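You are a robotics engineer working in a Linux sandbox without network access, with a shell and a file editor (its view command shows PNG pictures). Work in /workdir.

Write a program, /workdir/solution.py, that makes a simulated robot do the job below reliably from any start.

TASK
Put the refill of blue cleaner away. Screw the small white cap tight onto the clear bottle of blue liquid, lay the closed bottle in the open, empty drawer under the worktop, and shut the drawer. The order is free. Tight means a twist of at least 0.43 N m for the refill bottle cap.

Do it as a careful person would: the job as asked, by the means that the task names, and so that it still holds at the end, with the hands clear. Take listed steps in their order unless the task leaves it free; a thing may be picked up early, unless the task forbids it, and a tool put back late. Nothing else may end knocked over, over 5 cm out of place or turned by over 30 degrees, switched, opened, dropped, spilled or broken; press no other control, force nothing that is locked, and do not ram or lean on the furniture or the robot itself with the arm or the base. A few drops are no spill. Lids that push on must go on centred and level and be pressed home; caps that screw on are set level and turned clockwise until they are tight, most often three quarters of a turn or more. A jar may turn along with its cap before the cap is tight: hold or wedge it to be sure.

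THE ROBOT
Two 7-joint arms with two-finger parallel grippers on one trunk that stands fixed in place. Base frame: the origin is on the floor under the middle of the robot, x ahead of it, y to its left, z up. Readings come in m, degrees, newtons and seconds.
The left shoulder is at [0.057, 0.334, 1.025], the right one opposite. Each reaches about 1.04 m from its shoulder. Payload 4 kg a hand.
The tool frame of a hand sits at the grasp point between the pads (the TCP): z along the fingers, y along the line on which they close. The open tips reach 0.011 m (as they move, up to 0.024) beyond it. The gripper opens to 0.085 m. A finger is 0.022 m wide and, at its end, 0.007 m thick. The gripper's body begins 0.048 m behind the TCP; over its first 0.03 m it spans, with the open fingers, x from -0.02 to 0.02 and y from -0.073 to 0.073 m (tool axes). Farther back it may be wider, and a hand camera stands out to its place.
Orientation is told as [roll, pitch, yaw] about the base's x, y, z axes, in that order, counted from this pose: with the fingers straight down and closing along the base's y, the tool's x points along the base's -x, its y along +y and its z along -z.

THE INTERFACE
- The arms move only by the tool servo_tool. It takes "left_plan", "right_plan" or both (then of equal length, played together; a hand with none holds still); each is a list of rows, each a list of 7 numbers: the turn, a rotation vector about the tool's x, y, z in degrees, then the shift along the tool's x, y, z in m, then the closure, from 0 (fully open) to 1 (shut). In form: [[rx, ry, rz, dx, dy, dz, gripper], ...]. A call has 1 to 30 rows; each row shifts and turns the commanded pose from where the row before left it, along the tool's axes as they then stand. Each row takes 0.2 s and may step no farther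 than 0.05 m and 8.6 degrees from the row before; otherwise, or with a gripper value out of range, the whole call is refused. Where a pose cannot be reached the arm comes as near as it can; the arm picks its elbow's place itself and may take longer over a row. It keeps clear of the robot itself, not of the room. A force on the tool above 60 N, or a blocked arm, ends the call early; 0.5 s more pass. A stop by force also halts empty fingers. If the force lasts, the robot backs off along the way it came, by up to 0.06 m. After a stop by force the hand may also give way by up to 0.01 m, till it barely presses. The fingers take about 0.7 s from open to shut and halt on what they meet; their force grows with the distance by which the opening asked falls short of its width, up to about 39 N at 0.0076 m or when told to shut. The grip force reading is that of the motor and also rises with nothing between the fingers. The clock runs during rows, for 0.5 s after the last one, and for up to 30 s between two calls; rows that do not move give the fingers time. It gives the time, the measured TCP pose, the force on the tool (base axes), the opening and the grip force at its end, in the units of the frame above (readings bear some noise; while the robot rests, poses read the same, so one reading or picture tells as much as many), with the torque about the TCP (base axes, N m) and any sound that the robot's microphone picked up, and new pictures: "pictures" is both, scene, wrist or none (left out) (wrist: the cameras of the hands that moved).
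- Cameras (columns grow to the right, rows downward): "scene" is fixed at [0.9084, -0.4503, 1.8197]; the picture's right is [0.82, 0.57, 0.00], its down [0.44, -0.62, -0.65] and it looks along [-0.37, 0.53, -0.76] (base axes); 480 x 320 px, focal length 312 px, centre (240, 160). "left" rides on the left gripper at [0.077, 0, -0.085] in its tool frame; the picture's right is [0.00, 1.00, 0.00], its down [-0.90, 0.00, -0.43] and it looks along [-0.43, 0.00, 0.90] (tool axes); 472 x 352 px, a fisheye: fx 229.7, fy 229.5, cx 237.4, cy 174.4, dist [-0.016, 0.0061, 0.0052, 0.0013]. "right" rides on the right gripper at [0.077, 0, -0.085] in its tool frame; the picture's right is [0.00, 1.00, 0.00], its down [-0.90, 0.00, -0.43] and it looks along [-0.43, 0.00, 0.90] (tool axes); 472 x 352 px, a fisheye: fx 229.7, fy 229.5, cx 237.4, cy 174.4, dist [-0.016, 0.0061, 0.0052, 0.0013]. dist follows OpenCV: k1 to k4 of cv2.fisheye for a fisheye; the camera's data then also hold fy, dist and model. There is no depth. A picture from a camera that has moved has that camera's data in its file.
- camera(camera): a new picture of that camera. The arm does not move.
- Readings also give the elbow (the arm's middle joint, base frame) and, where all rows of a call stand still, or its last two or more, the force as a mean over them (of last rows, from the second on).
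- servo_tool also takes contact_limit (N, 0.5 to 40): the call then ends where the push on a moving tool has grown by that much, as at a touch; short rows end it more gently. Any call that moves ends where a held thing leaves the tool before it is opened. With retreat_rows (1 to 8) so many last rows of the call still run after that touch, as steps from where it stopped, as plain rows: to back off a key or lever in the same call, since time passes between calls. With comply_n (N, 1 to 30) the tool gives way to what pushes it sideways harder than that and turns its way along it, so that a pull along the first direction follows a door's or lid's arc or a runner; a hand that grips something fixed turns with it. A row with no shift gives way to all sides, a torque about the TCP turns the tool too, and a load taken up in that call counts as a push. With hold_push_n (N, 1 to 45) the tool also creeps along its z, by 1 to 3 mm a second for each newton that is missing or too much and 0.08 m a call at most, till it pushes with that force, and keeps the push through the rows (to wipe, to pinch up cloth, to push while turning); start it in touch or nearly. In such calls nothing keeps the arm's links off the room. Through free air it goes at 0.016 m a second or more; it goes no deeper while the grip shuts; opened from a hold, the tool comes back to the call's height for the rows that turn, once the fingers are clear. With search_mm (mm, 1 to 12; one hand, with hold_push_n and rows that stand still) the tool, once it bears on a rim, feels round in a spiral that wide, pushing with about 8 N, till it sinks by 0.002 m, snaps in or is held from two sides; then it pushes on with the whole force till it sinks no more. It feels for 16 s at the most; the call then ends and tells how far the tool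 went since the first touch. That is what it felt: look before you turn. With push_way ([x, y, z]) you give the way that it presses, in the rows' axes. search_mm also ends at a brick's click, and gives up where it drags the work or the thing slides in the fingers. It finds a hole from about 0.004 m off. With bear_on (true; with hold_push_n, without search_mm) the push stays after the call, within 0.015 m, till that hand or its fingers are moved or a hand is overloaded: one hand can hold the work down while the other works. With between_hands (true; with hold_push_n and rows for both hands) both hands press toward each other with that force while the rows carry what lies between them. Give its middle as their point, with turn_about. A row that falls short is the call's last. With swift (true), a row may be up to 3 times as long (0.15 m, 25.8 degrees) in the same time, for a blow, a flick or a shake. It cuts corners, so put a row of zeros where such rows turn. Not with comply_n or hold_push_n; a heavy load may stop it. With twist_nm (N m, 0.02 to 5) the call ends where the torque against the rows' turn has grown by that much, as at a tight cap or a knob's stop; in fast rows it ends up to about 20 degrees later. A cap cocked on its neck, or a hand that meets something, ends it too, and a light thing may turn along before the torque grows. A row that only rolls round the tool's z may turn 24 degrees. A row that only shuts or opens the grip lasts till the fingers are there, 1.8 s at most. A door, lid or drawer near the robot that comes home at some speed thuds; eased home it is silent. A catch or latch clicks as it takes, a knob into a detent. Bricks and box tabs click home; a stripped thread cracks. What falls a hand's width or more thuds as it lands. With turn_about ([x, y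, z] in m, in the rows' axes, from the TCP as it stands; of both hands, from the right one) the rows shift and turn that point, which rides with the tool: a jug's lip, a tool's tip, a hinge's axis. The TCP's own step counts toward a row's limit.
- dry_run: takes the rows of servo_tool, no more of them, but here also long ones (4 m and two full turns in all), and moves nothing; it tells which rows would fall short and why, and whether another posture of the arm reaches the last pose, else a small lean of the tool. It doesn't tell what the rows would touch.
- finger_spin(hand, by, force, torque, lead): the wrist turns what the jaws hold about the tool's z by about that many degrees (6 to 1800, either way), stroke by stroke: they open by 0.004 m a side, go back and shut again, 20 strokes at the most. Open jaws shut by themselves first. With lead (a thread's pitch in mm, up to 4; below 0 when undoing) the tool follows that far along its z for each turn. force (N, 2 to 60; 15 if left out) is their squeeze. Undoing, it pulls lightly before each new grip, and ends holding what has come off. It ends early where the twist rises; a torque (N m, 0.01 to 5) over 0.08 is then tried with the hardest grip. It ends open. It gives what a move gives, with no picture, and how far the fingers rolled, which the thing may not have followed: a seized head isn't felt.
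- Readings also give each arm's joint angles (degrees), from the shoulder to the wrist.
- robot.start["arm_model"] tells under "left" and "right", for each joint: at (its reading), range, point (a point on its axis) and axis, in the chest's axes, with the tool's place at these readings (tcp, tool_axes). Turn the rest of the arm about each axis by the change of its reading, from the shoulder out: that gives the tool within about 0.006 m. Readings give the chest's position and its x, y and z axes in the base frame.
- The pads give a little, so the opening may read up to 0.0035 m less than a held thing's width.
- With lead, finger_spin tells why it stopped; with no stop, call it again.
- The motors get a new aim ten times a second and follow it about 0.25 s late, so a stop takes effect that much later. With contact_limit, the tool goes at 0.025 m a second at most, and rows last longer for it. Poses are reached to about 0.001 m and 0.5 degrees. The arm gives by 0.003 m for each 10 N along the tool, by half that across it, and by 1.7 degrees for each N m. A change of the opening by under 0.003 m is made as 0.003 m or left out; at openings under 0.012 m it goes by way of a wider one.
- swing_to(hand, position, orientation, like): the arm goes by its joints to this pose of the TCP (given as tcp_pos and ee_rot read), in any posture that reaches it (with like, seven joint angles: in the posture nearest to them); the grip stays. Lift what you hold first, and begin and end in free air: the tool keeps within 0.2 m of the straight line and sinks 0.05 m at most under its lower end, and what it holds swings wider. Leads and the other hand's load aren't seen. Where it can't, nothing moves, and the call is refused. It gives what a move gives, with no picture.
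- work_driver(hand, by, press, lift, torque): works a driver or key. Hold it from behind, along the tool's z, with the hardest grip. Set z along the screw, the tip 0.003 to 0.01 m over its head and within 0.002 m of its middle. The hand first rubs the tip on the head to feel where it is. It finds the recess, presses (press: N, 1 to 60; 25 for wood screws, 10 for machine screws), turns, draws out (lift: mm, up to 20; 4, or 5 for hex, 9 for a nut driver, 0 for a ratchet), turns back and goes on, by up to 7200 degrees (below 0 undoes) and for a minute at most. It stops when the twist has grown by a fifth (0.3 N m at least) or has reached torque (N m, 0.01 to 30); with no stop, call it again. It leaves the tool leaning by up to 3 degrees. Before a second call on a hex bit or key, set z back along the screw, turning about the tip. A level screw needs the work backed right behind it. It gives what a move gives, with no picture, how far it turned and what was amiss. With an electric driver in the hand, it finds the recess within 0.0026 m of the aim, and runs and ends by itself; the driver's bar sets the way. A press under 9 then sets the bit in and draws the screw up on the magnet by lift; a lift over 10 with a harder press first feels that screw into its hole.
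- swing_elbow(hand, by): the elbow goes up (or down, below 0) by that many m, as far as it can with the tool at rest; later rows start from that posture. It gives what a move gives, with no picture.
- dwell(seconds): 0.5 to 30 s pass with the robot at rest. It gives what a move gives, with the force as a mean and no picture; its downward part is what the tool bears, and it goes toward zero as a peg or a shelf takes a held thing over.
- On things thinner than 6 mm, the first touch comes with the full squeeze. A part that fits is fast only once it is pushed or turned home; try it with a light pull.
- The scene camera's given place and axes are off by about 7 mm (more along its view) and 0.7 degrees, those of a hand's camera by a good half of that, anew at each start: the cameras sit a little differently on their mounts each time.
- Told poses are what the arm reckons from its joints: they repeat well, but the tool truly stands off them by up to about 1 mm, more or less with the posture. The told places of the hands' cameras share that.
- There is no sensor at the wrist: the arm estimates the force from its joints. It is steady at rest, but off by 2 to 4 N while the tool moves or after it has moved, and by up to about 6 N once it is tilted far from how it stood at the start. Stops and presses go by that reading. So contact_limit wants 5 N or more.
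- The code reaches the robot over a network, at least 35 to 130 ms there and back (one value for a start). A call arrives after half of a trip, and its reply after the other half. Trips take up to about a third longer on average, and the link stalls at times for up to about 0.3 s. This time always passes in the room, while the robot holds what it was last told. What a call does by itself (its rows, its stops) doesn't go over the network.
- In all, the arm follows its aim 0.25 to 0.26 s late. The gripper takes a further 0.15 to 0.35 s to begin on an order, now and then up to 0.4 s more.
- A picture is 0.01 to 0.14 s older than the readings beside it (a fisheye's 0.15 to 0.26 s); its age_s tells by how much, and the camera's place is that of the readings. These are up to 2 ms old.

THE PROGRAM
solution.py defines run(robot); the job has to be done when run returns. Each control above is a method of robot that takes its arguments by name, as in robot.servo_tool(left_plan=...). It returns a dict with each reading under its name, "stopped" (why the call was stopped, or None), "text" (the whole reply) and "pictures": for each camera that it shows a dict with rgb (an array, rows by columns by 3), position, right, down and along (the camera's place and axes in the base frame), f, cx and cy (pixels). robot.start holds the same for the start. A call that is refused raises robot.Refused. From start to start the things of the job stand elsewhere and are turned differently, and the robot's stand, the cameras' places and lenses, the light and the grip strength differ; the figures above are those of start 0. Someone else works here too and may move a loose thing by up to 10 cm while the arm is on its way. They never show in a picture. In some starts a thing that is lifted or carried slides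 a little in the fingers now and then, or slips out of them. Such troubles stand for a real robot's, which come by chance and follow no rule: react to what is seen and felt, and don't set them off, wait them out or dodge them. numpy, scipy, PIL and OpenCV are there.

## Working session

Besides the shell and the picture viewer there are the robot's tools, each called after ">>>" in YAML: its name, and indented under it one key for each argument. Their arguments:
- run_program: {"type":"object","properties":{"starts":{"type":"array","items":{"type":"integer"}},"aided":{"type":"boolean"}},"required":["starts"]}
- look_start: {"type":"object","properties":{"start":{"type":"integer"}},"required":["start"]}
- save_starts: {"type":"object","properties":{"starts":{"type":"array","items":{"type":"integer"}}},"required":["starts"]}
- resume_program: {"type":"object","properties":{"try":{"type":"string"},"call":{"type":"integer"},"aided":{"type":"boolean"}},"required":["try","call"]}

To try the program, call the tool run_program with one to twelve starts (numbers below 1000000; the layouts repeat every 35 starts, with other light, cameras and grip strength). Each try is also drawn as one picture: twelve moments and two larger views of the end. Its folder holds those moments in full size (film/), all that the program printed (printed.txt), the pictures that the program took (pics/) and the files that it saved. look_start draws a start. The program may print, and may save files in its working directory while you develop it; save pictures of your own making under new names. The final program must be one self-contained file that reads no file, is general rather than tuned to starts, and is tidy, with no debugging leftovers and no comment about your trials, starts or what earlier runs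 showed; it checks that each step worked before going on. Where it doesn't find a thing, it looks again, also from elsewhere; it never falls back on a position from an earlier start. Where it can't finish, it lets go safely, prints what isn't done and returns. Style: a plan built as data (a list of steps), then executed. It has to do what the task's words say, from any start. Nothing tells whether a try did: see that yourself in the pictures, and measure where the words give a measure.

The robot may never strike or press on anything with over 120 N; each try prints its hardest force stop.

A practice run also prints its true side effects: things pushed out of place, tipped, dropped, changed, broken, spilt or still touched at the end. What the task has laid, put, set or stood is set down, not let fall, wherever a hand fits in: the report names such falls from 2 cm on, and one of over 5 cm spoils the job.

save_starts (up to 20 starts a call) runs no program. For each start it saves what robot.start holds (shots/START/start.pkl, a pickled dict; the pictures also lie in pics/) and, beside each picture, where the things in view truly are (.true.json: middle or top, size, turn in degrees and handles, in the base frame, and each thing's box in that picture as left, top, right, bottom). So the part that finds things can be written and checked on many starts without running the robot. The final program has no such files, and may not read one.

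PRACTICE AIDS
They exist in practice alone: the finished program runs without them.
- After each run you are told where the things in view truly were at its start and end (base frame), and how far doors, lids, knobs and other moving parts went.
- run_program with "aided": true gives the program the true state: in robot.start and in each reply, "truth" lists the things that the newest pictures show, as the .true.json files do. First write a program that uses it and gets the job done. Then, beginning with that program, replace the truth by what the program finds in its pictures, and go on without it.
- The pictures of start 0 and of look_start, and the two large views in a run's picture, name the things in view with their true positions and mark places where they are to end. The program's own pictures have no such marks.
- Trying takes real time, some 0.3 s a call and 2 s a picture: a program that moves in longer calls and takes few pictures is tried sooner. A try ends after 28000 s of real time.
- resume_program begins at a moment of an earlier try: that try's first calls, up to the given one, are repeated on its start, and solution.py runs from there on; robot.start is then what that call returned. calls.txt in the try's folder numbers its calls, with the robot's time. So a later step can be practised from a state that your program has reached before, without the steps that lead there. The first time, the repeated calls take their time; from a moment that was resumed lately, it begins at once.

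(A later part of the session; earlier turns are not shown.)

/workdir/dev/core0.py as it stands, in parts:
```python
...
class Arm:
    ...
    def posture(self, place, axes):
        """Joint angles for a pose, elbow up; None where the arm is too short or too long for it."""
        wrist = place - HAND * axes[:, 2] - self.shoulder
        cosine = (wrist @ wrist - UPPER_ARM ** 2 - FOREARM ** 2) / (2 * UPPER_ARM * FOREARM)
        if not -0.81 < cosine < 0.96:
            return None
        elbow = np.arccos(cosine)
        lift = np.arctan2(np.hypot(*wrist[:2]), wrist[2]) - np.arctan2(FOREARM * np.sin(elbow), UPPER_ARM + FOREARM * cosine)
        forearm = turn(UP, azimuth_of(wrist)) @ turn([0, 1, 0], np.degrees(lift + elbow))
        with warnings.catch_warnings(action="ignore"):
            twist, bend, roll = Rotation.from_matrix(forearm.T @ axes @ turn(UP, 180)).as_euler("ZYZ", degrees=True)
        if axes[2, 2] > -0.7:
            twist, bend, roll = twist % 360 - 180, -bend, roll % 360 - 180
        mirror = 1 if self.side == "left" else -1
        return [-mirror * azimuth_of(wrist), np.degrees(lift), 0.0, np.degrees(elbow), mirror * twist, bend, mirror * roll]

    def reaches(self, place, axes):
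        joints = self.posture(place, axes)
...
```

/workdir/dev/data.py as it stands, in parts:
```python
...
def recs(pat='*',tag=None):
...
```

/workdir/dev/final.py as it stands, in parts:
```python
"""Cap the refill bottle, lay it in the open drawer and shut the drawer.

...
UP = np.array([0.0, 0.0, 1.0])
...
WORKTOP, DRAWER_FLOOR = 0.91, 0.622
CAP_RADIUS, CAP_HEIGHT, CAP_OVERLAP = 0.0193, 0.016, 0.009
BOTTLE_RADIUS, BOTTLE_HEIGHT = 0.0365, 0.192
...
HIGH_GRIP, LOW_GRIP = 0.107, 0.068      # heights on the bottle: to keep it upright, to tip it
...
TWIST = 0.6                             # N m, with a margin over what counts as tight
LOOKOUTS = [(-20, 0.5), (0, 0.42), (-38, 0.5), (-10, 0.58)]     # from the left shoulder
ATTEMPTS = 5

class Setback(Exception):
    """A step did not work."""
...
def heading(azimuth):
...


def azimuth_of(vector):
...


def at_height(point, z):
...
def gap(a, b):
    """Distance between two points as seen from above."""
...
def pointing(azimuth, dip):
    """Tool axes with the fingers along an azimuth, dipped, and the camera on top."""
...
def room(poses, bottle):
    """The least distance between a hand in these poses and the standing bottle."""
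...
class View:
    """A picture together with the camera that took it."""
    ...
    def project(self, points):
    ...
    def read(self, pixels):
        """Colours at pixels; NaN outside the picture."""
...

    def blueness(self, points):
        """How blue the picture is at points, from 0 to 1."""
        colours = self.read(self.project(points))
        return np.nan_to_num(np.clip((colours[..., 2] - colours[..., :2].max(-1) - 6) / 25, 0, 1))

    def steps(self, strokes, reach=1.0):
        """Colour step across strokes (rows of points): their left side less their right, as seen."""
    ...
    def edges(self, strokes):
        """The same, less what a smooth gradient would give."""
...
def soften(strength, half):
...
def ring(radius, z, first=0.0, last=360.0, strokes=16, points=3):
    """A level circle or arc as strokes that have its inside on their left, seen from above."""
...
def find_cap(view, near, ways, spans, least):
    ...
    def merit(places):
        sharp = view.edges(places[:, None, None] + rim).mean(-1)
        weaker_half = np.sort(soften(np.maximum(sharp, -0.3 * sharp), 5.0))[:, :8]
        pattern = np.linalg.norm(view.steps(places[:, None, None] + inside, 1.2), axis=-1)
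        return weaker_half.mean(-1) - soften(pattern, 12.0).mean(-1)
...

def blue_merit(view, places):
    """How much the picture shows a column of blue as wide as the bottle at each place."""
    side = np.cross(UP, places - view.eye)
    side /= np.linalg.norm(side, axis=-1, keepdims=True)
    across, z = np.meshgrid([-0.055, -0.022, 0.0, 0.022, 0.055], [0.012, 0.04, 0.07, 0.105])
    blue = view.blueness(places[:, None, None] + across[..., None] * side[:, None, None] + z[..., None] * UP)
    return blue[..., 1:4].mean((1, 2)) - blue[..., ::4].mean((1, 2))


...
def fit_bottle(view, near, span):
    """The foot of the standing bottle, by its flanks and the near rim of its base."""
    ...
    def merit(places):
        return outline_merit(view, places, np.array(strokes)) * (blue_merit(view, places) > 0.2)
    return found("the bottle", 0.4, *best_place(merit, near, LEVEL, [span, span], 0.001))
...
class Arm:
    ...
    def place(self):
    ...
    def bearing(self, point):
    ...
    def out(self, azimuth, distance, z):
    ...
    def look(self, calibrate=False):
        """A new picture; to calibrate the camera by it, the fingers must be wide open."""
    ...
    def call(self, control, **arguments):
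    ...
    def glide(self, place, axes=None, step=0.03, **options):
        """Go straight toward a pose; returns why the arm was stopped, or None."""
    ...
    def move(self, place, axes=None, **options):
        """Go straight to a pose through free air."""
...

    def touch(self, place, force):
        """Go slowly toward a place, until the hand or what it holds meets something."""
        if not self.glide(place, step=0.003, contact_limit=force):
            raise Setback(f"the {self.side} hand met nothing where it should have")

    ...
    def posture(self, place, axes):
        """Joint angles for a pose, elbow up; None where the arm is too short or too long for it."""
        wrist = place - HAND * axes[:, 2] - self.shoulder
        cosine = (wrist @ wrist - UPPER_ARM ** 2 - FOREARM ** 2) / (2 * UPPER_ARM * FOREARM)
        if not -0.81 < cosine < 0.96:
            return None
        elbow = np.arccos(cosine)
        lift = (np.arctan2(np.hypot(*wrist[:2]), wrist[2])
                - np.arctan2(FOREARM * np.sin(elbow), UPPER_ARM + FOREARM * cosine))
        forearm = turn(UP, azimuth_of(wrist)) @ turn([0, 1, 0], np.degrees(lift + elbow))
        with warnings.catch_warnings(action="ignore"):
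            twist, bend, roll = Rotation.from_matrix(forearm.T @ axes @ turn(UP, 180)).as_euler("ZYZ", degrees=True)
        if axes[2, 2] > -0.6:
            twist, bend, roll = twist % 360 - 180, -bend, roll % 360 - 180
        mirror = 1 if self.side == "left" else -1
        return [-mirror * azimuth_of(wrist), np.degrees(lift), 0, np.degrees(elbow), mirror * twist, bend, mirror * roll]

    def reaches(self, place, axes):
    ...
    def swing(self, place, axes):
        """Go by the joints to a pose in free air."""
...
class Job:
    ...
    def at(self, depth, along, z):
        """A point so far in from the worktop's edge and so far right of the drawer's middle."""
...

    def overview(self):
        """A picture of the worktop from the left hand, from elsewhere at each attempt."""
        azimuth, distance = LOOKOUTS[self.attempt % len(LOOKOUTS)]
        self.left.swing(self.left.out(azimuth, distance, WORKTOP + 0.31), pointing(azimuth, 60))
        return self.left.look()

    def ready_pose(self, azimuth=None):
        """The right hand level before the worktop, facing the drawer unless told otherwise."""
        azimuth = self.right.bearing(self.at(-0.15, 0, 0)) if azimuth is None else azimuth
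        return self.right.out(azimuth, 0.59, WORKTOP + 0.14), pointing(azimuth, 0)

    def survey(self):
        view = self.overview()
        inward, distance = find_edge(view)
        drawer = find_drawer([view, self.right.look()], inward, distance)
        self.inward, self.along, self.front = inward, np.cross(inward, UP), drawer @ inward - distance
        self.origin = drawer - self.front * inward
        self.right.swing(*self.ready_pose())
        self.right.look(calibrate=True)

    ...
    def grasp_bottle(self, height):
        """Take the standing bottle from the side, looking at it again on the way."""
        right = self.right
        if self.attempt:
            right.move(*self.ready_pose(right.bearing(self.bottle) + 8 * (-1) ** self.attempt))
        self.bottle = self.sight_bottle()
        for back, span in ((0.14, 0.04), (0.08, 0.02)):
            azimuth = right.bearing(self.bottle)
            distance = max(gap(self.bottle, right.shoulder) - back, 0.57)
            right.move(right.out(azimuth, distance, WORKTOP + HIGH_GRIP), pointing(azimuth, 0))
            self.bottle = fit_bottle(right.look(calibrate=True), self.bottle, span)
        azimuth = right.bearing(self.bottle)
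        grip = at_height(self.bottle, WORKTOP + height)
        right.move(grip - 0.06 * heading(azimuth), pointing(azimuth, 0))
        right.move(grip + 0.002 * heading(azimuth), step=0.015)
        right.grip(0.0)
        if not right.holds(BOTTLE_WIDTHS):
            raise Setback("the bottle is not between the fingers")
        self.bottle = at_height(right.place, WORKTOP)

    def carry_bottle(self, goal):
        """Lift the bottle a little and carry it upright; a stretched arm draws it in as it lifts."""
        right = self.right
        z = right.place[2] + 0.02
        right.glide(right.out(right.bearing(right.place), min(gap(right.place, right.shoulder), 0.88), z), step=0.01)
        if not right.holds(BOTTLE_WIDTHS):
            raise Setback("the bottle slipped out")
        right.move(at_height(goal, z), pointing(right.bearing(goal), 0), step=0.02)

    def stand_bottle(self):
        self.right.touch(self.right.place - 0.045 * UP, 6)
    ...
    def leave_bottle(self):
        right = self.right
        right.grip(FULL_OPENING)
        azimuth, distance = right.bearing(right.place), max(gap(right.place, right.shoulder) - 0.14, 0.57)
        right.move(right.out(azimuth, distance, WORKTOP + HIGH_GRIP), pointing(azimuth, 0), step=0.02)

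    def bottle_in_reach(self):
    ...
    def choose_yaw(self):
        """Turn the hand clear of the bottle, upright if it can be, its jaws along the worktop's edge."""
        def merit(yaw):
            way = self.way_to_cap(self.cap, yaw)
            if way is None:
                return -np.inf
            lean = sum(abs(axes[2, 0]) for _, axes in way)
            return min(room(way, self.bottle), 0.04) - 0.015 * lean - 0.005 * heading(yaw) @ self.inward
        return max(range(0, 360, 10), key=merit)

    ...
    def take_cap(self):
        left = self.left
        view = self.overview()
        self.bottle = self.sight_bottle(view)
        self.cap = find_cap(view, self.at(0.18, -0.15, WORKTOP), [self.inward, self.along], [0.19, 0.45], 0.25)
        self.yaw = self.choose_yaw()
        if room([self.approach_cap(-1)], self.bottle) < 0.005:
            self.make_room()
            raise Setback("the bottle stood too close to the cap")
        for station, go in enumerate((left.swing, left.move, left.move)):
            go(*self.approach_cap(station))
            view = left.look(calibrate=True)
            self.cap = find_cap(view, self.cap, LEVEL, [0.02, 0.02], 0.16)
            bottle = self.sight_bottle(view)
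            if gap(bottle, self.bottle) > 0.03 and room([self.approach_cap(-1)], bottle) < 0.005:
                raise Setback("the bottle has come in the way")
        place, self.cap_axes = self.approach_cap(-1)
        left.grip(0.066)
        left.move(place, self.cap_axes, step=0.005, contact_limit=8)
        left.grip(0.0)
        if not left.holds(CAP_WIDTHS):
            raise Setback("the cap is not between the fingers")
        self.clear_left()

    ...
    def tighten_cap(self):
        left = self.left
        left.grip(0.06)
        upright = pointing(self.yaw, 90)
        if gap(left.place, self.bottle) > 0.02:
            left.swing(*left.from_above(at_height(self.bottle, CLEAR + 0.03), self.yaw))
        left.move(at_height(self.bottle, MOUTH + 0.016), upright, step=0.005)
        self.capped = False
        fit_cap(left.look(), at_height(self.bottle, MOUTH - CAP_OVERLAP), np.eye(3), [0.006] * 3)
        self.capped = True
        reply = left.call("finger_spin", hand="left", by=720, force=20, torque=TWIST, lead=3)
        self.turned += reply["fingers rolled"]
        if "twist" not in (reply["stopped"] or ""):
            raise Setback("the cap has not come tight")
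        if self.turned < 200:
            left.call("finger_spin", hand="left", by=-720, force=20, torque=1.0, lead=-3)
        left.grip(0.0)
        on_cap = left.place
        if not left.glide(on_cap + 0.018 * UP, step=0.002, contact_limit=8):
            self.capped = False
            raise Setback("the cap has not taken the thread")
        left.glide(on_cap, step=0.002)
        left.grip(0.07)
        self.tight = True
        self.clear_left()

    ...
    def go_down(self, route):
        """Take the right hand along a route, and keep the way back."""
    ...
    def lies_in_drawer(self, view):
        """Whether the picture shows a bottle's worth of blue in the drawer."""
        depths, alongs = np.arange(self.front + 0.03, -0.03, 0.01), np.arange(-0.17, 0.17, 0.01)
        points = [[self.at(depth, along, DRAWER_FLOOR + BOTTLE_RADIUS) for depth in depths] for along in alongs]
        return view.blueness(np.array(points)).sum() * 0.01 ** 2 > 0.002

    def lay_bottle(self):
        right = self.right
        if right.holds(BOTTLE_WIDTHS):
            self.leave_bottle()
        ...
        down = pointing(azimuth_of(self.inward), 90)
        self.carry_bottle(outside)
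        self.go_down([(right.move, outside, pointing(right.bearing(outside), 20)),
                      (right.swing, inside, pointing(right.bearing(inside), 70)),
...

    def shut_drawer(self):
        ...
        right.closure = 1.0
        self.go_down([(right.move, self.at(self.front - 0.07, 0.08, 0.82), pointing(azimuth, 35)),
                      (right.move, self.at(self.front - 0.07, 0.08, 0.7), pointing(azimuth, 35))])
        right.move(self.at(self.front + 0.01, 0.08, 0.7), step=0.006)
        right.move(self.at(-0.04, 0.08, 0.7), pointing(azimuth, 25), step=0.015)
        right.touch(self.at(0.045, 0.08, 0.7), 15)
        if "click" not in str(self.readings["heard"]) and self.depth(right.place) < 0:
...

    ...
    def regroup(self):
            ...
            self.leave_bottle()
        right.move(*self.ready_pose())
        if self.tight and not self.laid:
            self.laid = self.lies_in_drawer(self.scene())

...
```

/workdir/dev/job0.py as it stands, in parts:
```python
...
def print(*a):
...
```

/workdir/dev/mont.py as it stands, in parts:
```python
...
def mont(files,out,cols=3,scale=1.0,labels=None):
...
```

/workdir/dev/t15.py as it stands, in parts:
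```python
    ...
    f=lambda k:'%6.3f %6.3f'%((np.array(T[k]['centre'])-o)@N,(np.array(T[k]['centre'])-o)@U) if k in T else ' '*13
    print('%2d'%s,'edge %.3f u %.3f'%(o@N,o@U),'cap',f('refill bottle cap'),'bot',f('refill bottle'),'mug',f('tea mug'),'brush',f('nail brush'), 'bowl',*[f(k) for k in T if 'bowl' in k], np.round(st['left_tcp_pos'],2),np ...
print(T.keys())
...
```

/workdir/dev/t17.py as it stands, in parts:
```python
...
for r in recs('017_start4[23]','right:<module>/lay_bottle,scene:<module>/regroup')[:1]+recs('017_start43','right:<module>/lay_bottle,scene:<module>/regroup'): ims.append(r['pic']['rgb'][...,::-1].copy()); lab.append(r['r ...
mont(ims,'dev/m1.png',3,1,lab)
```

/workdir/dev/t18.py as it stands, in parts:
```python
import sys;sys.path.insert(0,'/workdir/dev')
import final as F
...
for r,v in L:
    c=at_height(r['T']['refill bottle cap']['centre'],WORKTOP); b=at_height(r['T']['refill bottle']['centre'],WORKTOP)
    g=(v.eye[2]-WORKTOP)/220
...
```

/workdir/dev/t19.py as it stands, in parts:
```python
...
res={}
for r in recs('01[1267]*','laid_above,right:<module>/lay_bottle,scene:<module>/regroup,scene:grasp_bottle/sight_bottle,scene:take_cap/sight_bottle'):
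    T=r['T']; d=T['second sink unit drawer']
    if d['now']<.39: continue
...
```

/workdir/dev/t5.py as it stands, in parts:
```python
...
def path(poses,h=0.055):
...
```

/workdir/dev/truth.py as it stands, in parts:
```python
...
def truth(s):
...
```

```bash
cd /workdir; cat > dev/t20.py <<'E'
import sys;sys.path.insert(0,'/workdir/dev')
import final as F
from final import *;from data import *;from truth import *
R=recs('01[1267]*')
for run in sorted(set(r['run'] for r in R)):
    rs=[r for r in R if r['run']==run]; T0=truth(int(run.split('start')[1])%35); out=''
    for name in('refill bottle cap','refill bottle','tea mug','nail brush'):
        seq=[tuple(T0[name]['centre'])] if name in T0 else []
        for r in rs:
            if name in r['T']:
                c=tuple(r['T'][name]['centre'])
                if not seq or np.linalg.norm(np.subtract(c,seq[-1]))>.008: seq.append(c)
        out+=' | '+name[-5:]+' '+' '.join(str(x) for x in seq[:2 if name!='refill bottle cap' else 2]) if len(seq)>1 else ''
    print(run,out.replace(', ',','))
F.found=lambda t,l,p,m:(p,m)
N,U=heading(45),heading(-45)
rim,inside=ring(CAP_RADIUS,CAP_HEIGHT),ring(.55*CAP_RADIUS,CAP_HEIGHT,strokes=8)
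FE=[]
for r in R:
    if r['tag'] in('overview','left:take_cap/overview'):
        v=View(r['pic']);c=at_height(r['T']['refill bottle cap']['centre'],WORKTOP);o=np.array(r['T']['second sink unit drawer']['centre'])+.155*N
        n,u=np.meshgrid(np.arange(-.01,.37,.002),np.arange(-.6,.3,.002));P=at_height(o,WORKTOP)+n.reshape(-1,1)*N+u.reshape(-1,1)*U
        sh=np.concatenate([v.edges(p[:,None,None]+rim).mean(-1) for p in np.array_split(P,50)])
        pa=np.concatenate([soften(np.linalg.norm(v.steps(p[:,None,None]+inside,1.2),axis=-1),12).mean(-1) for p in np.array_split(P,50)])
        FE.append((np.linalg.norm(P-c,axis=1),sh,pa))
for neg,w in((.3,1),(.6,1),(.6,.75),(1,1)):
    T=[];Fa=[]
    for d,sh,pa in FE:
        m=np.sort(soften(np.maximum(sh,-neg*sh),5.))[:,:8].mean(-1)-w*pa
        T.append(m[d<.015].max());Fa.append(m[d>.03].max())
    print(neg,w,np.round(np.sort(T)[:4],2),np.round(np.sort(Fa)[-5:],2),'margin',np.round(np.sort(np.subtract(T,Fa))[:3],2))
E
python dev/t20.py
```

```text
011_start0  | e cap (0.595,0.211,0.918) (0.594,0.211,1.137) | ottle (0.766,0.187,1.006) (0.767,0.188,1.024)
011_start15  | e cap (0.694,0.112,0.918) (0.699,0.111,1.132) | ottle (0.863,-0.132,1.006) (0.865,-0.132,1.025)
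012_start11  | e cap (0.564,0.182,0.918) (0.482,0.205,1.163) | ottle (0.713,0.02,1.006) (0.6,0.191,1.006)
012_start12  | e cap (0.539,0.157,0.918) (0.474,0.181,1.163) | ottle (0.684,0.083,1.006) (0.609,0.203,1.006)
012_start13  | e cap (0.586,0.133,0.918) (0.472,0.175,1.164) | ottle (0.53,0.221,1.006) (0.595,0.189,1.006)
012_start17  | e cap (0.728,0.205,0.918) (0.491,0.249,1.163)
012_start2  | e cap (0.682,0.194,0.918) (0.489,0.236,1.162) | ottle (0.761,0.047,1.006) (0.608,0.247,1.006)
012_start3  | e cap (0.637,0.24,0.918) (0.495,0.262,1.163) | ottle (0.759,0.259,1.006) (0.609,0.247,1.006)
012_start4  | e cap (0.687,0.119,0.918) (0.477,0.189,1.163)
012_start5  | e cap (0.672,0.134,0.918) (0.48,0.196,1.164) | ottle (0.757,0.068,1.006) (0.595,0.189,1.006)
012_start6  | e cap (0.632,0.245,0.918) (0.496,0.265,1.163) | ottle (0.686,0.151,1.006) (0.609,0.246,1.006)
012_start7  | e cap (0.639,0.167,0.918) (0.482,0.21,1.166) | ottle (0.699,0.234,1.006) (0.595,0.188,1.006)
012_start8  | e cap (0.596,0.143,0.918) (0.476,0.185,1.163) | ottle (0.813,-0.031,1.006) (0.595,0.188,1.006)
012_start9  | e cap (0.757,0.119,0.918) (0.48,0.202,1.162) | ottle (0.914,-0.075,1.006) (0.608,0.248,1.006)
016_start11  | e cap (0.564,0.182,0.918) (0.48,0.309,1.164) | ottle (0.713,0.02,1.006) (0.598,0.191,1.006)
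016_start13  | e cap (0.586,0.133,0.918) (0.48,0.298,1.163) | ottle (0.53,0.221,1.006) (0.61,-0.176,0.658)
016_start17  | e cap (0.728,0.205,0.918) (0.476,0.378,1.162) | ottle (0.992,0.053,1.006) (0.608,0.245,1.006)
017_start35  | e cap (0.595,0.211,0.918) (0.48,0.311,1.162) | ottle (0.766,0.187,1.006) (0.597,0.191,1.006)
017_start36  | e cap (0.603,0.15,0.918) (0.481,0.311,1.163) | ottle (0.745,0.039,1.006) (0.599,0.193,1.006)
017_start37  | e cap (0.682,0.194,0.918) (0.478,0.382,1.163) | ottle (0.761,0.047,1.006) (0.608,0.248,1.006)
017_start38  | e cap (0.637,0.24,0.918) (0.478,0.376,1.163) | ottle (0.759,0.259,1.006) (0.608,0.243,1.006)
017_start39  | e cap (0.687,0.119,0.918) (0.479,0.317,1.163) | ottle (0.974,-0.041,1.006) (0.599,0.199,1.006)
017_start40  | e cap (0.672,0.134,0.918) (0.481,0.311,1.162) | ottle (0.757,0.068,1.006) (0.597,0.19,1.006)
017_start41  | e cap (0.632,0.245,0.918) (0.478,0.367,1.164) | ottle (0.686,0.151,1.006) (0.606,0.237,1.006)
017_start42  | e cap (0.639,0.167,0.918) (0.48,0.304,1.162) | ottle (0.699,0.234,1.006) (0.597,0.187,1.006)
017_start43  | e cap (0.596,0.143,0.918) (0.479,0.298,1.164) | ottle (0.813,-0.031,1.006) (0.594,0.181,1.006)
017_start44  | e cap (0.757,0.119,0.918) (0.482,0.378,1.16) | ottle (0.914,-0.075,1.006) (0.609,0.247,1.006)
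017_start45  | e cap (0.61,0.158,0.918) (0.476,0.383,1.164) | ottle (0.726,0.153,1.006) (0.608,0.249,1.006)
017_start53  | e cap (0.693,0.113,0.918) (0.48,0.304,1.162) | ottle (0.934,-0.065,1.006) (0.598,0.188,1.006)
0.3 1 [0.15 0.44 0.45 0.46] [0.22 0.24 0.24 0.26 0.4 ] margin [0.05 0.25 0.31]
0.6 1 [0.15 0.45 0.46 0.47] [0.24 0.28 0.28 0.37 0.4 ] margin [0.   0.25 0.25]
0.6 0.75 [0.26 0.47 0.49 0.51] [0.29 0.32 0.36 0.41 0.43] margin [0.04 0.24 0.24]
1 1 [0.15 0.45 0.46 0.48] [0.3  0.3  0.34 0.4  0.44] margin [-0.07  0.17  0.22]
```

```bash
cd /workdir; cat > dev/t21.py <<'E'
import sys;sys.path.insert(0,'/workdir/dev')
from final import *;from data import *
R=recs('01[1267]*','overview,left:take_cap/overview')
N,U=heading(45),heading(-45)
rim,inside=ring(CAP_RADIUS,CAP_HEIGHT),ring(.55*CAP_RADIUS,CAP_HEIGHT,strokes=8)
out=[]
for r in R:
    v=View(r['pic']);c=at_height(r['T']['refill bottle cap']['centre'],WORKTOP);o=np.array(r['T']['second sink unit drawer']['centre'])+.155*N
    n,u=np.meshgrid(np.arange(-.01,.37,.002),np.arange(-.6,.3,.002));P=at_height(o,WORKTOP)+n.reshape(-1,1)*N+u.reshape(-1,1)*U
    sh=np.concatenate([v.edges(p[:,None,None]+rim).mean(-1) for p in np.array_split(P,50)])
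    pa=np.concatenate([soften(np.linalg.norm(v.steps(p[:,None,None]+inside,1.2),axis=-1),12).mean(-1) for p in np.array_split(P,50)])
    m=np.sort(soften(np.maximum(sh,-.6*sh),5.))[:,:8].mean(-1)-pa; m[np.linalg.norm(P-c,axis=1)<.03]=-1
    p=P[m.argmax()]; px=v.project(p+.016*UP).astype(int); im=np.pad(r['pic']['rgb'][...,::-1],((40,40),(40,40),(0,0)))[px[1]:px[1]+80,px[0]:px[0]+80].copy()
    out.append((m.max(),im,'%.2f d%.2f a%.2f'%(m.max(),(p-o)@N,(p-o)@U)))
out.sort(key=lambda x:-x[0])
mont([o[1] for o in out[:10]],'dev/m1.png',5,3,[o[2] for o in out[:10]])
E
python dev/t21.py
```

```text
(no output)
```

View /workdir/dev/m1.png

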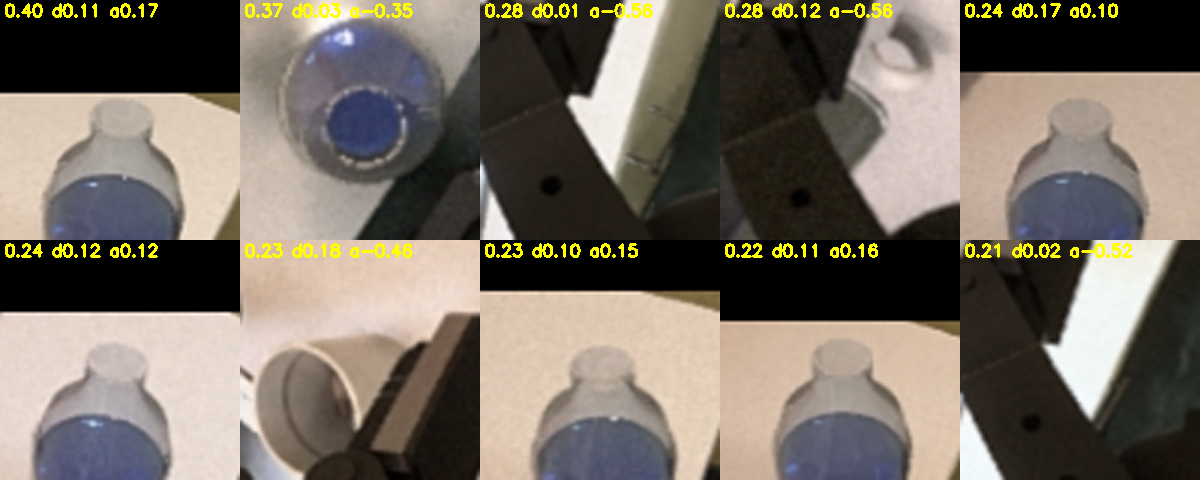

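```bash
cd /workdir; python - <<'E'
s=open('dev/final.py').read()
def rep(a,b,n=1):
    global s
    assert s.count(a)==n,(a,s.count(a)); s=s.replace(a,b)
rep('''    def blueness(self, points):
        """How blue the picture is at points, from 0 to 1."""
        colours = self.read(self.project(points))
        return np.nan_to_num(np.clip((colours[..., 2] - colours[..., :2].max(-1) - 6) / 25, 0, 1))

''','')
rep('''    blue = view.blueness(places[:, None, None] + across[..., None] * side[:, None, None] + z[..., None] * UP)
''','''    points = places[:, None, None] + across[..., None] * side[:, None, None] + z[..., None] * UP
    blue = np.clip((blueness(view.read(view.project(points))) - 6) / 25, 0, 1)
''')
rep('''def blue_merit(view, places):''','''def blueness(colours):
    return np.nan_to_num(colours[..., 2] - colours[..., :2].max(-1))


def blue_merit(view, places):''')
rep('''        return view.blueness(np.array(points)).sum() * 0.01 ** 2 > 0.002
''','''        colours = view.read(view.project(np.array(points)))
        blue = blueness(colours / np.nanmedian(colours, (0, 1))) > 0.1
        return blue.sum() * 0.01 ** 2 > 0.002
''')
rep("np.maximum(sharp, -0.3 * sharp)","np.maximum(sharp, -0.6 * sharp)")
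rep("[0.19, 0.45], 0.25)","[0.19, 0.45], 0.3)")
rep("(blue_merit(view, places) > 0.2)","(blue_merit(view, places) > 0.1)")
rep('''        return [-mirror * azimuth_of(wrist), np.degrees(lift), 0, np.degrees(elbow), mirror * twist, bend, mirror * roll]
''','''        return [-mirror * azimuth_of(wrist), np.degrees(lift), 0.0, np.degrees(elbow),
                mirror * twist, bend, mirror * roll]
''')
rep('''    def touch(self, place, force):''','''    def sweep(self, azimuth, distance, z):
        """Go round the shoulder, the hand level and pointing outward, no nearer than the elbow allows."""
        here = [self.bearing(self.place), gap(self.place, self.shoulder), self.place[2]]
        legs = int(abs(azimuth - here[0]) / 15) + 1
        for waypoint in np.linspace(here, [azimuth, max(distance, 0.575), z], legs + 1)[1:]:
            self.move(self.out(*waypoint), pointing(waypoint[0], 0))

    def touch(self, place, force):''')
rep('''    def ready_pose(self, azimuth=None):
        """The right hand level before the worktop, facing the drawer unless told otherwise."""
        azimuth = self.right.bearing(self.at(-0.15, 0, 0)) if azimuth is None else azimuth
        return self.right.out(azimuth, 0.59, WORKTOP + 0.14), pointing(azimuth, 0)

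''','''    def over_drawer(self):
        """The azimuth at which the right hand waits."""
        return self.right.bearing(self.at(-0.15, 0, 0))

    def sidestep(self):
        """0, 1, -1, 2, -2 and so on with each attempt, to look from elsewhere."""
        return -(-1) ** self.attempt * ((self.attempt + 1) // 2)

''')
rep('''        self.right.swing(*self.ready_pose())
''','''        self.right.swing(self.right.out(self.over_drawer(), *WAITING), pointing(self.over_drawer(), 0))
''')
rep('''LOOKOUTS = [(-20, 0.5), (0, 0.42), (-38, 0.5), (-10, 0.58)]     # from the left shoulder
''','''WAITING = (0.59, WORKTOP + 0.14)        # the right hand's distance from its shoulder, and its height
LOOKOUTS = [(-20, 0.5), (0, 0.42), (-38, 0.5), (-10, 0.58)]     # the left hand's azimuth and distance
''')
rep('''            right.move(*self.ready_pose(right.bearing(self.bottle) + 8 * (-1) ** self.attempt))
''','''            right.sweep(right.bearing(self.bottle) - 5 * self.sidestep(), *WAITING)
''')
rep('''            azimuth = right.bearing(self.bottle)
            distance = max(gap(self.bottle, right.shoulder) - back, 0.57)
            right.move(right.out(azimuth, distance, WORKTOP + HIGH_GRIP), pointing(azimuth, 0))
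            self.bottle = fit_bottle(right.look(calibrate=True), self.bottle, span)
        azimuth = right.bearing(self.bottle)
        grip = at_height(self.bottle, WORKTOP + height)
        right.move(grip - 0.06 * heading(azimuth), pointing(azimuth, 0))
        right.move(grip + 0.002 * heading(azimuth), step=0.015)
''','''            right.sweep(right.bearing(self.bottle), gap(self.bottle, right.shoulder) - back, WORKTOP + HIGH_GRIP)
            self.bottle = fit_bottle(right.look(calibrate=True), self.bottle, span)
        azimuth, distance = right.bearing(self.bottle), gap(self.bottle, right.shoulder)
        right.sweep(azimuth, distance - 0.06, WORKTOP + height)
        right.move(right.out(azimuth, distance + 0.002, WORKTOP + height), step=0.015)
''')
rep('''    def carry_bottle(self, goal):''','''    def carry_bottle(self, *goals):''')
rep('''        right.move(at_height(goal, z), pointing(right.bearing(goal), 0), step=0.02)

    def stand''','''        for goal in goals:
            right.move(at_height(goal, z), pointing(right.bearing(goal), 0), step=0.02)

    def stand''')
rep('''        azimuth, distance = right.bearing(right.place), max(gap(right.place, right.shoulder) - 0.14, 0.57)
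        right.move(right.out(azimuth, distance, WORKTOP + HIGH_GRIP), pointing(azimuth, 0), step=0.02)
''','''        right.sweep(right.bearing(right.place), gap(right.place, right.shoulder) - 0.14, WORKTOP + HIGH_GRIP)
''')
rep('''            return min(room(way, self.bottle), 0.04) - 0.015 * lean - 0.005 * heading(yaw) @ self.inward
''','''            liked = -heading(yaw + 50 * self.sidestep()) @ self.inward
            return min(room(way, self.bottle), 0.04) - 0.015 * lean + 0.005 * liked
''')
rep('''        self.yaw = self.choose_yaw()
        if room(''','''        if gap(self.cap, self.bottle) < BOTTLE_RADIUS:
            raise Setback("what looked like the cap is the bottle")
        self.yaw = self.choose_yaw()
        if room(''')
rep('''        if "twist" not in (reply["stopped"] or ""):
            raise Setback("the cap has not come tight")
        if self.turned < 200:
            left.call("finger_spin", hand="left", by=-720, force=20, torque=1.0, lead=-3)
        left.grip(0.0)
        on_cap = left.place
        if not left.glide(on_cap + 0.018 * UP, step=0.002, contact_limit=8):
            self.capped = False
            raise Setback("the cap has not taken the thread")
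        left.glide(on_cap, step=0.002)
        left.grip(0.07)
        self.tight = True
''','''        if "rose to the torque" not in str(reply["stopped"]):
            raise Setback("the cap has not come tight")
        jammed = self.turned < LEAST_TURN
        if jammed:
            left.call("finger_spin", hand="left", by=-720, force=20, torque=2 * TWIST, lead=-3)
            self.turned = 0
        left.grip(0.0)
        on_cap = left.place
        if not left.glide(on_cap + 0.018 * UP, step=0.002, contact_limit=8):
            self.capped, self.cap_axes = False, left.axes
            raise Setback("the cap has not taken the thread")
        left.glide(on_cap, step=0.002)
        left.grip(0.07)
        if jammed:
            raise Setback("the cap jammed before it was down")
        self.tight = True
''')
rep('''WAITING = ''','''LEAST_TURN = 200                        # a cap that stops sooner sits askew
WAITING = ''')
rep("        self.carry_bottle(outside)\n","        self.carry_bottle(self.at(0.06, -0.1, WORKTOP), outside)\n")
rep('''        self.go_down([(right.move, self.at(self.front - 0.07, 0.08, 0.82), pointing(azimuth, 35)),
                      (right.move, self.at(self.front - 0.07, 0.08, 0.7), pointing(azimuth, 35))])
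        right.move(self.at(self.front + 0.01, 0.08, 0.7), step=0.006)
        right.move(self.at(-0.04, 0.08, 0.7), pointing(azimuth, 25), step=0.015)
''','''        self.go_down([(right.move, self.at(-0.25, 0.08, 0.84), pointing(azimuth - 10, 25)),
                      (right.move, self.at(self.front - 0.07, 0.08, 0.82), pointing(azimuth, 35)),
                      (right.move, self.at(self.front - 0.07, 0.08, 0.7), pointing(azimuth, 35))])
        self.way_back.append((right.move, right.place, right.axes))
        right.move(self.at(-0.04, 0.08, 0.7), pointing(azimuth, 25), step=0.015, contact_limit=25)
''')
rep('''        right.move(*self.ready_pose())
''','''        right.sweep(self.over_drawer(), *WAITING)
''')
open('dev/final.py','w').write(s)
E
cat dev/final.py dev/shim.py > solution.py; awk 'length>120' dev/final.py
```

```text
(no output)
```

>>> run_program:
  starts: [42,46,47,48,49,50,51,52,54,77]

```text
start 42: the program ran to its end; ended at 214 s after 100 calls; force stops 0; side effects: none; picture: runs/018_start42/film.png
truly, at the start (base frame, m): refill bottle middle [0.699, 0.234, 1.006], turned -51.0 degrees; second sink unit drawer inside top [0.634, -0.081, 0.622], turned -45.0 degrees; second sink unit drawer middle [0.588, -0.127, 0.643], slid to 0.4 (shut 0.0, open 0.475); soap pump middle [0.543, 0.586, 1.045], slid to -0.0 (shut 0.0, open 0.013); tap spout middle [0.46, 0.884, 1.182], turned to 0.0 degrees (shut 0.0, open 60.0); tea mug middle [0.465, 0.423, 0.957], turned -125.0 degrees
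truly, at the end (base frame, m): refill bottle middle [0.856, 0.144, 0.658], turned -45.0 degrees; second sink unit drawer middle [0.87, 0.156, 0.643], slid to -0.0 (shut 0.0, open 0.475); tea mug middle [0.465, 0.423, 0.957], turned -125.0 degrees; soap pump middle [0.543, 0.586, 1.045], slid to -0.0 (shut 0.0, open 0.013); nail brush middle [0.744, 0.342, 0.927], turned 25.0 degrees
truly, parts that move: second sink unit drawer slides from 0 (shut) to 475 (open) mm: 400 at the start, -0 to 400 on the way, -0 at the end; soap pump slides from 0 (shut) to 13 (open) mm: -0 at the start, -0 to -0 on the way, -0 at the end; tap spout turns from 0 (shut) to 60 (open) degrees: 0 at the start, 0 to 0 on the way, 0 at the end; top sink unit drawer slides from 0 (shut) to 475 (open) mm: 0 at the start, 0 to 0 on the way, 0 at the end
The bottle is capped and lies in the shut drawer.

start 46: the program ran to its end; ended at 230 s after 108 calls; force stops 0; side effects: none; picture: runs/018_start46/film.png
truly, at the start (base frame, m): refill bottle middle [0.713, 0.02, 1.006], turned 31.0 degrees; second sink unit drawer inside top [0.634, -0.081, 0.622], turned -45.0 degrees; second sink unit drawer middle [0.588, -0.127, 0.643], slid to 0.4 (shut 0.0, open 0.475); refill bottle cap middle [0.564, 0.182, 0.918], turned 45.0 degrees; tea mug middle [0.465, 0.423, 0.957], turned -125.0 degrees
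truly, at the end (base frame, m): refill bottle middle [0.867, 0.149, 0.658], turned 134.0 degrees; second sink unit drawer middle [0.87, 0.156, 0.643], slid to -0.0 (shut 0.0, open 0.475); tea mug middle [0.465, 0.423, 0.957], turned -125.0 degrees; soap pump middle [0.543, 0.586, 1.045], slid to -0.0 (shut 0.0, open 0.013); nail brush middle [0.668, 0.357, 0.927], turned 25.0 degrees
truly, parts that move: second sink unit drawer slides from 0 (shut) to 475 (open) mm: 400 at the start, -0 to 400 on the way, -0 at the end; soap pump slides from 0 (shut) to 13 (open) mm: -0 at the start, -0 to -0 on the way, -0 at the end; top sink unit drawer slides from 0 (shut) to 475 (open) mm: 0 at the start, 0 to 0 on the way, 0 at the end; third sink unit drawer slides from 0 (shut) to 475 (open) mm: 0 at the start, 0 to 0 on the way, 0 at the end
Could not pick up the cap: the cap is not to be seen where it was looked for.
The bottle is capped and lies in the shut drawer.

start 47: the program ran to its end; ended at 208 s after 100 calls; force stops 0; side effects: none; picture: runs/018_start47/film.png
truly, at the start (base frame, m): refill bottle middle [0.684, 0.083, 1.006], turned -147.0 degrees; second sink unit drawer inside top [0.634, -0.081, 0.622], turned -45.0 degrees; second sink unit drawer middle [0.588, -0.127, 0.643], slid to 0.4 (shut 0.0, open 0.475); refill bottle cap middle [0.539, 0.157, 0.918], turned 45.0 degrees; tea mug middle [0.465, 0.423, 0.957], turned -125.0 degrees
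truly, at the end (base frame, m): refill bottle middle [0.843, 0.163, 0.658], turned 136.0 degrees; second sink unit drawer middle [0.87, 0.156, 0.643], slid to -0.0 (shut 0.0, open 0.475); tea mug middle [0.465, 0.423, 0.957], turned -125.0 degrees; soap pump middle [0.543, 0.586, 1.045], slid to -0.0 (shut 0.0, open 0.013); nail brush middle [0.644, 0.332, 0.927], turned 25.0 degrees; top sink unit drawer middle [0.87, 0.156, 0.788], slid to 0.0 (shut 0.0, open 0.475)
truly, parts that move: second sink unit drawer slides from 0 (shut) to 475 (open) mm: 400 at the start, -0 to 400 on the way, -0 at the end; soap pump slides from 0 (shut) to 13 (open) mm: -0 at the start, -0 to -0 on the way, -0 at the end; top sink unit drawer slides from 0 (shut) to 475 (open) mm: 0 at the start, 0 to 0 on the way, 0 at the end; third sink unit drawer slides from 0 (shut) to 475 (open) mm: 0 at the start, 0 to 0 on the way, 0 at the end
The bottle is capped and lies in the shut drawer.

start 48: the program ran to its end; ended at 189 s after 87 calls; force stops 0; side effects: none; picture: runs/018_start48/film.png
truly, at the start (base frame, m): refill bottle middle [0.53, 0.221, 1.006], turned 5.0 degrees; second sink unit drawer inside top [0.669, -0.116, 0.622], turned -45.0 degrees; second sink unit drawer middle [0.623, -0.162, 0.643], slid to 0.4 (shut 0.0, open 0.475); refill bottle cap middle [0.586, 0.133, 0.918], turned 45.0 degrees; tea mug middle [0.501, 0.387, 0.957], turned -125.0 degrees
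truly, at the end (base frame, m): refill bottle middle [0.872, 0.102, 0.658], turned -45.0 degrees; second sink unit drawer middle [0.906, 0.121, 0.643], slid to -0.0 (shut 0.0, open 0.475); tea mug middle [0.501, 0.387, 0.957], turned -125.0 degrees; soap pump middle [0.578, 0.551, 1.045], slid to -0.0 (shut 0.0, open 0.013); nail brush middle [0.69, 0.308, 0.927], turned 25.0 degrees
truly, parts that move: second sink unit drawer slides from 0 (shut) to 475 (open) mm: 400 at the start, -0 to 400 on the way, -0 at the end; soap pump slides from 0 (shut) to 13 (open) mm: -0 at the start, -0 to -0 on the way, -0 at the end; top sink unit drawer slides from 0 (shut) to 475 (open) mm: 0 at the start, 0 to 0 on the way, 0 at the end; third sink unit drawer slides from 0 (shut) to 475 (open) mm: 0 at the start, 0 to 0 on the way, 0 at the end
The bottle is capped and lies in the shut drawer.

start 49: the program ran to its end; ended at 75 s after 52 calls; force stops 0; side effects: none; picture: runs/018_start49/film.png
truly, at the start (base frame, m): refill bottle middle [0.738, 0.032, 1.006], turned -130.0 degrees; second sink unit drawer inside top [0.669, -0.116, 0.622], turned -45.0 degrees; second sink unit drawer middle [0.623, -0.162, 0.643], slid to 0.4 (shut 0.0, open 0.475); tea mug middle [0.501, 0.387, 0.957], turned -125.0 degrees; refill bottle cap middle [0.653, 0.201, 0.918], turned 45.0 degrees
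truly, at the end (base frame, m): refill bottle middle [0.738, 0.032, 1.006], turned -130.0 degrees; second sink unit drawer inside top [0.669, -0.116, 0.622], turned -45.0 degrees; second sink unit drawer middle [0.623, -0.162, 0.643], slid to 0.4 (shut 0.0, open 0.475); tea mug middle [0.501, 0.387, 0.957], turned -125.0 degrees; soap pump middle [0.578, 0.551, 1.045], slid to -0.0 (shut 0.0, open 0.013); refill bottle cap middle [0.653, 0.201, 0.918], turned 45.0 degrees; nail brush middle [0.758, 0.376, 0.927], turned 25.0 degrees
truly, parts that move: second sink unit drawer slides from 0 (shut) to 475 (open) mm: 400 at the start, 400 to 400 on the way, 400 at the end; soap pump slides from 0 (shut) to 13 (open) mm: -0 at the start, -0 to -0 on the way, -0 at the end; tap spout turns from 0 (shut) to 60 (open) degrees: 0 at the start, 0 to 0 on the way, 0 at the end
Could not pick up the cap: the cap is not to be seen where it was looked for.
Could not pick up the cap: the cap is not to be seen where it was looked for.
Could not pick up the cap: the cap is not to be seen where it was looked for.
Could not pick up the cap: the cap is not to be seen where it was looked for.
Could not pick up the cap: the cap is not to be seen where it was looked for.
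Not done: pick up the cap; stand the bottle where both hands reach; hold the bottle; set the cap on the neck; screw the cap tight; lay the bottle in the drawer; shut the drawer.

start 50: the program ran to its end; ended at 221 s after 100 calls; force stops 0; side effects: spilled 27 ml or g; something was spilt; picture: runs/018_start50/film.png
truly, at the start (base frame, m): refill bottle middle [0.863, -0.132, 1.006], turned -14.0 degrees; second sink unit drawer inside top [0.669, -0.116, 0.622], turned -45.0 degrees; second sink unit drawer middle [0.623, -0.162, 0.643], slid to 0.4 (shut 0.0, open 0.475)
truly, at the end (base frame, m): refill bottle middle [0.891, 0.101, 0.658], turned -46.0 degrees; second sink unit drawer middle [0.906, 0.121, 0.643], slid to 0.0 (shut 0.0, open 0.475); tea mug middle [0.501, 0.387, 0.957], turned -125.0 degrees; soap pump middle [0.578, 0.551, 1.045], slid to -0.0 (shut 0.0, open 0.013); nail brush middle [0.798, 0.288, 0.927], turned 25.0 degrees
truly, parts that move: second sink unit drawer slides from 0 (shut) to 475 (open) mm: 400 at the start, -0 to 400 on the way, 0 at the end; soap pump slides from 0 (shut) to 13 (open) mm: -0 at the start, -0 to -0 on the way, -0 at the end; top sink unit drawer slides from 0 (shut) to 475 (open) mm: 0 at the start, 0 to 0 on the way, 0 at the end; third sink unit drawer slides from 0 (shut) to 475 (open) mm: 0 at the start, 0 to 0 on the way, 0 at the end
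The bottle is capped and lies in the shut drawer.

start 51: the program ran to its end; ended at 219 s after 99 calls; force stops 0; side effects: none; picture: runs/018_start51/film.png
truly, at the start (base frame, m): refill bottle middle [0.856, 0.088, 1.006], turned 142.0 degrees; second sink unit drawer inside top [0.74, -0.116, 0.622], turned -45.0 degrees; second sink unit drawer middle [0.694, -0.162, 0.643], slid to 0.4 (shut 0.0, open 0.475); tea mug middle [0.571, 0.387, 0.957], turned -125.0 degrees; refill bottle cap middle [0.672, 0.205, 0.918], turned 45.0 degrees
truly, at the end (base frame, m): refill bottle middle [0.969, 0.102, 0.658], turned 135.0 degrees; second sink unit drawer middle [0.976, 0.121, 0.643], slid to -0.0 (shut 0.0, open 0.475); tea mug middle [0.571, 0.387, 0.957], turned -125.0 degrees; soap pump middle [0.649, 0.551, 1.045], slid to -0.0 (shut 0.0, open 0.013); nail brush middle [0.776, 0.38, 0.927], turned 25.0 degrees
truly, parts that move: second sink unit drawer slides from 0 (shut) to 475 (open) mm: 400 at the start, -0 to 400 on the way, -0 at the end; soap pump slides from 0 (shut) to 13 (open) mm: -0 at the start, -0 to -0 on the way, -0 at the end; top sink unit drawer slides from 0 (shut) to 475 (open) mm: 0 at the start, 0 to 0 on the way, 0 at the end
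The bottle is capped and lies in the shut drawer.

start 52: the program ran to its end; ended at 221 s after 99 calls; force stops 0; side effects: none; picture: runs/018_start52/film.png
truly, at the start (base frame, m): refill bottle middle [0.992, 0.053, 1.006], turned -154.0 degrees; second sink unit drawer inside top [0.74, -0.116, 0.622], turned -45.0 degrees; second sink unit drawer middle [0.694, -0.162, 0.643], slid to 0.4 (shut 0.0, open 0.475)
truly, at the end (base frame, m): refill bottle middle [0.963, 0.11, 0.658], turned -46.0 degrees; second sink unit drawer middle [0.976, 0.121, 0.643], slid to -0.0 (shut 0.0, open 0.475); tea mug middle [0.571, 0.387, 0.957], turned -125.0 degrees; soap pump middle [0.649, 0.551, 1.045], slid to -0.0 (shut 0.0, open 0.013)
truly, parts that move: second sink unit drawer slides from 0 (shut) to 475 (open) mm: 400 at the start, -0 to 400 on the way, -0 at the end; soap pump slides from 0 (shut) to 13 (open) mm: -0 at the start, -0 to -0 on the way, -0 at the end; top sink unit drawer slides from 0 (shut) to 475 (open) mm: 0 at the start, 0 to 0 on the way, 0 at the end; third sink unit drawer slides from 0 (shut) to 475 (open) mm: 0 at the start, 0 to 0 on the way, 0 at the end
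The bottle is capped and lies in the shut drawer.

start 54: the program ran to its end; ended at 212 s after 100 calls; force stops 0; side effects: none; picture: runs/018_start54/film.png
truly, at the start (base frame, m): refill bottle middle [0.716, 0.032, 1.006], turned 120.0 degrees; second sink unit drawer inside top [0.669, -0.116, 0.622], turned -45.0 degrees; second sink unit drawer middle [0.623, -0.162, 0.643], slid to 0.4 (shut 0.0, open 0.475); refill bottle cap middle [0.598, 0.146, 0.918], turned 45.0 degrees; tea mug middle [0.501, 0.387, 0.957], turned -125.0 degrees
truly, at the end (base frame, m): refill bottle middle [0.888, 0.116, 0.658], turned 135.0 degrees; second sink unit drawer middle [0.906, 0.121, 0.643], slid to -0.0 (shut 0.0, open 0.475); tea mug middle [0.501, 0.387, 0.957], turned -125.0 degrees; soap pump middle [0.578, 0.551, 1.045], slid to -0.0 (shut 0.0, open 0.013); nail brush middle [0.703, 0.321, 0.927], turned 25.0 degrees
truly, parts that move: second sink unit drawer slides from 0 (shut) to 475 (open) mm: 400 at the start, -0 to 400 on the way, -0 at the end; soap pump slides from 0 (shut) to 13 (open) mm: -0 at the start, -0 to -0 on the way, -0 at the end; top sink unit drawer slides from 0 (shut) to 475 (open) mm: 0 at the start, 0 to 0 on the way, 0 at the end; third sink unit drawer slides from 0 (shut) to 475 (open) mm: 0 at the start, 0 to 0 on the way, 0 at the end
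The bottle is capped and lies in the shut drawer.

start 77: the program ran to its end; ended at 264 s after 147 calls; force stops 0; side effects: none; picture: runs/018_start77/film.png
truly, at the start (base frame, m): refill bottle middle [0.699, 0.234, 1.006], turned -51.0 degrees; second sink unit drawer inside top [0.634, -0.081, 0.622], turned -45.0 degrees; second sink unit drawer middle [0.588, -0.127, 0.643], slid to 0.4 (shut 0.0, open 0.475); tea mug middle [0.465, 0.423, 0.957], turned -125.0 degrees; refill bottle cap middle [0.639, 0.167, 0.918], turned 45.0 degrees
truly, at the end (base frame, m): refill bottle middle [0.852, 0.146, 0.658], turned -46.0 degrees; second sink unit drawer middle [0.87, 0.156, 0.643], slid to -0.0 (shut 0.0, open 0.475); tea mug middle [0.465, 0.423, 0.957], turned -125.0 degrees; soap pump middle [0.543, 0.586, 1.045], slid to -0.0 (shut 0.0, open 0.013); nail brush middle [0.744, 0.342, 0.927], turned 25.0 degrees
truly, parts that move: second sink unit drawer slides from 0 (shut) to 475 (open) mm: 400 at the start, -0 to 400 on the way, -0 at the end; soap pump slides from 0 (shut) to 13 (open) mm: -0 at the start, -0 to -0 on the way, -0 at the end; top sink unit drawer slides from 0 (shut) to 475 (open) mm: 0 at the start, 0 to 0 on the way, 0 at the end
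Could not pick up the cap: the bottle has come in the way.
Could not pick up the cap: the bottle stood too close to the cap.
The bottle is capped and lies in the shut drawer.
```

```bash
cd /workdir; python dev/sum.py '018*'
```

```text
018_start42 rolled 351.0 | #98: 'click'}
018_start46 MISSED take_cap/find_cap merit 0.28 [566.0, 187.0, 910.0]  | SETBACK take_cap Setback('the cap is not to be seen where it was looked for') | rolled 322.0 | #106: 'click'}
018_start47 search | rolled 351.0 | #98: 'click'}
018_start48 rolled 345.0 | #85: 'click'}
018_start49 MISSED take_cap/find_cap merit 0.17 [886.0, -58.0, 910.0]  | SETBACK take_cap Setback('the cap is not to be seen where it was looked for') | MISSED take_cap/find_cap merit 0.20 [929.0, -129.0, 910.0]  | SETBACK take_cap Setback('the cap is not to be seen where it was looked for') | MISSED take_cap/find_cap merit 0.10 [422.0, 439.0, 910.0]  | SETBACK take_cap Setback('the cap is not to be seen where it was looked for') | MISSED take_cap/find_cap merit 0.29 [580.0, 508.0, 910.0]  | SETBACK take_cap Setback('the cap is not to be seen where it was looked for') | MISSED take_cap/find_cap merit 0.19 [524.0, 388.0, 910.0]  | SETBACK take_cap Setback('the cap is not to be seen where it was looked for')
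018_start50 search | rolled 342.0 | #98: 'click'}
018_start51 rolled 341.0 | #97: 'click'}
018_start52 rolled 322.0 | #97: 'click'}
018_start54 search | rolled 336.0 | #98: 'click'}
018_start77 SETBACK take_cap Setback('the bottle has come in the way') | SETBACK take_cap Setback('the bottle stood too close to the cap') | rolled 336.0 | #145: 'click'}
survey/find_edge             10 merit [0.39 0.47 0.49 0.5 ] err [0. 0. 0. 0.] 018_start42 z 0.0..0.0
survey/find_drawer           10 merit [0.73 0.74 0.76 0.77] err [0. 0. 0. 0.] 018_start42 z 0.0..0.0
sight_bottle/find_bottle     74 merit [0.51 0.59 0.86 0.93] err [0. 0. 0. 0.] 018_start42 z 0.0..0.0
take_cap/find_cap            48 merit [0.1  0.17 0.19 0.2 ] err [0. 0. 0. 0.] 018_start42 z 0.0..0.0
grasp_bottle/fit_bottle      54 merit [0.55 0.57 0.58 0.58] err [0. 0. 0. 0.] 018_start42 z 0.0..0.0
held_cap/fit_cap             27 merit [0.58 0.58 0.6  0.61] err [0. 0. 0. 0.] 018_start42 z 0.0..0.0
tighten_cap/fit_cap          9 merit [0.63 0.64 0.65 0.68] err [0. 0. 0. 0.] 018_start42 z 0.0..0.0
```

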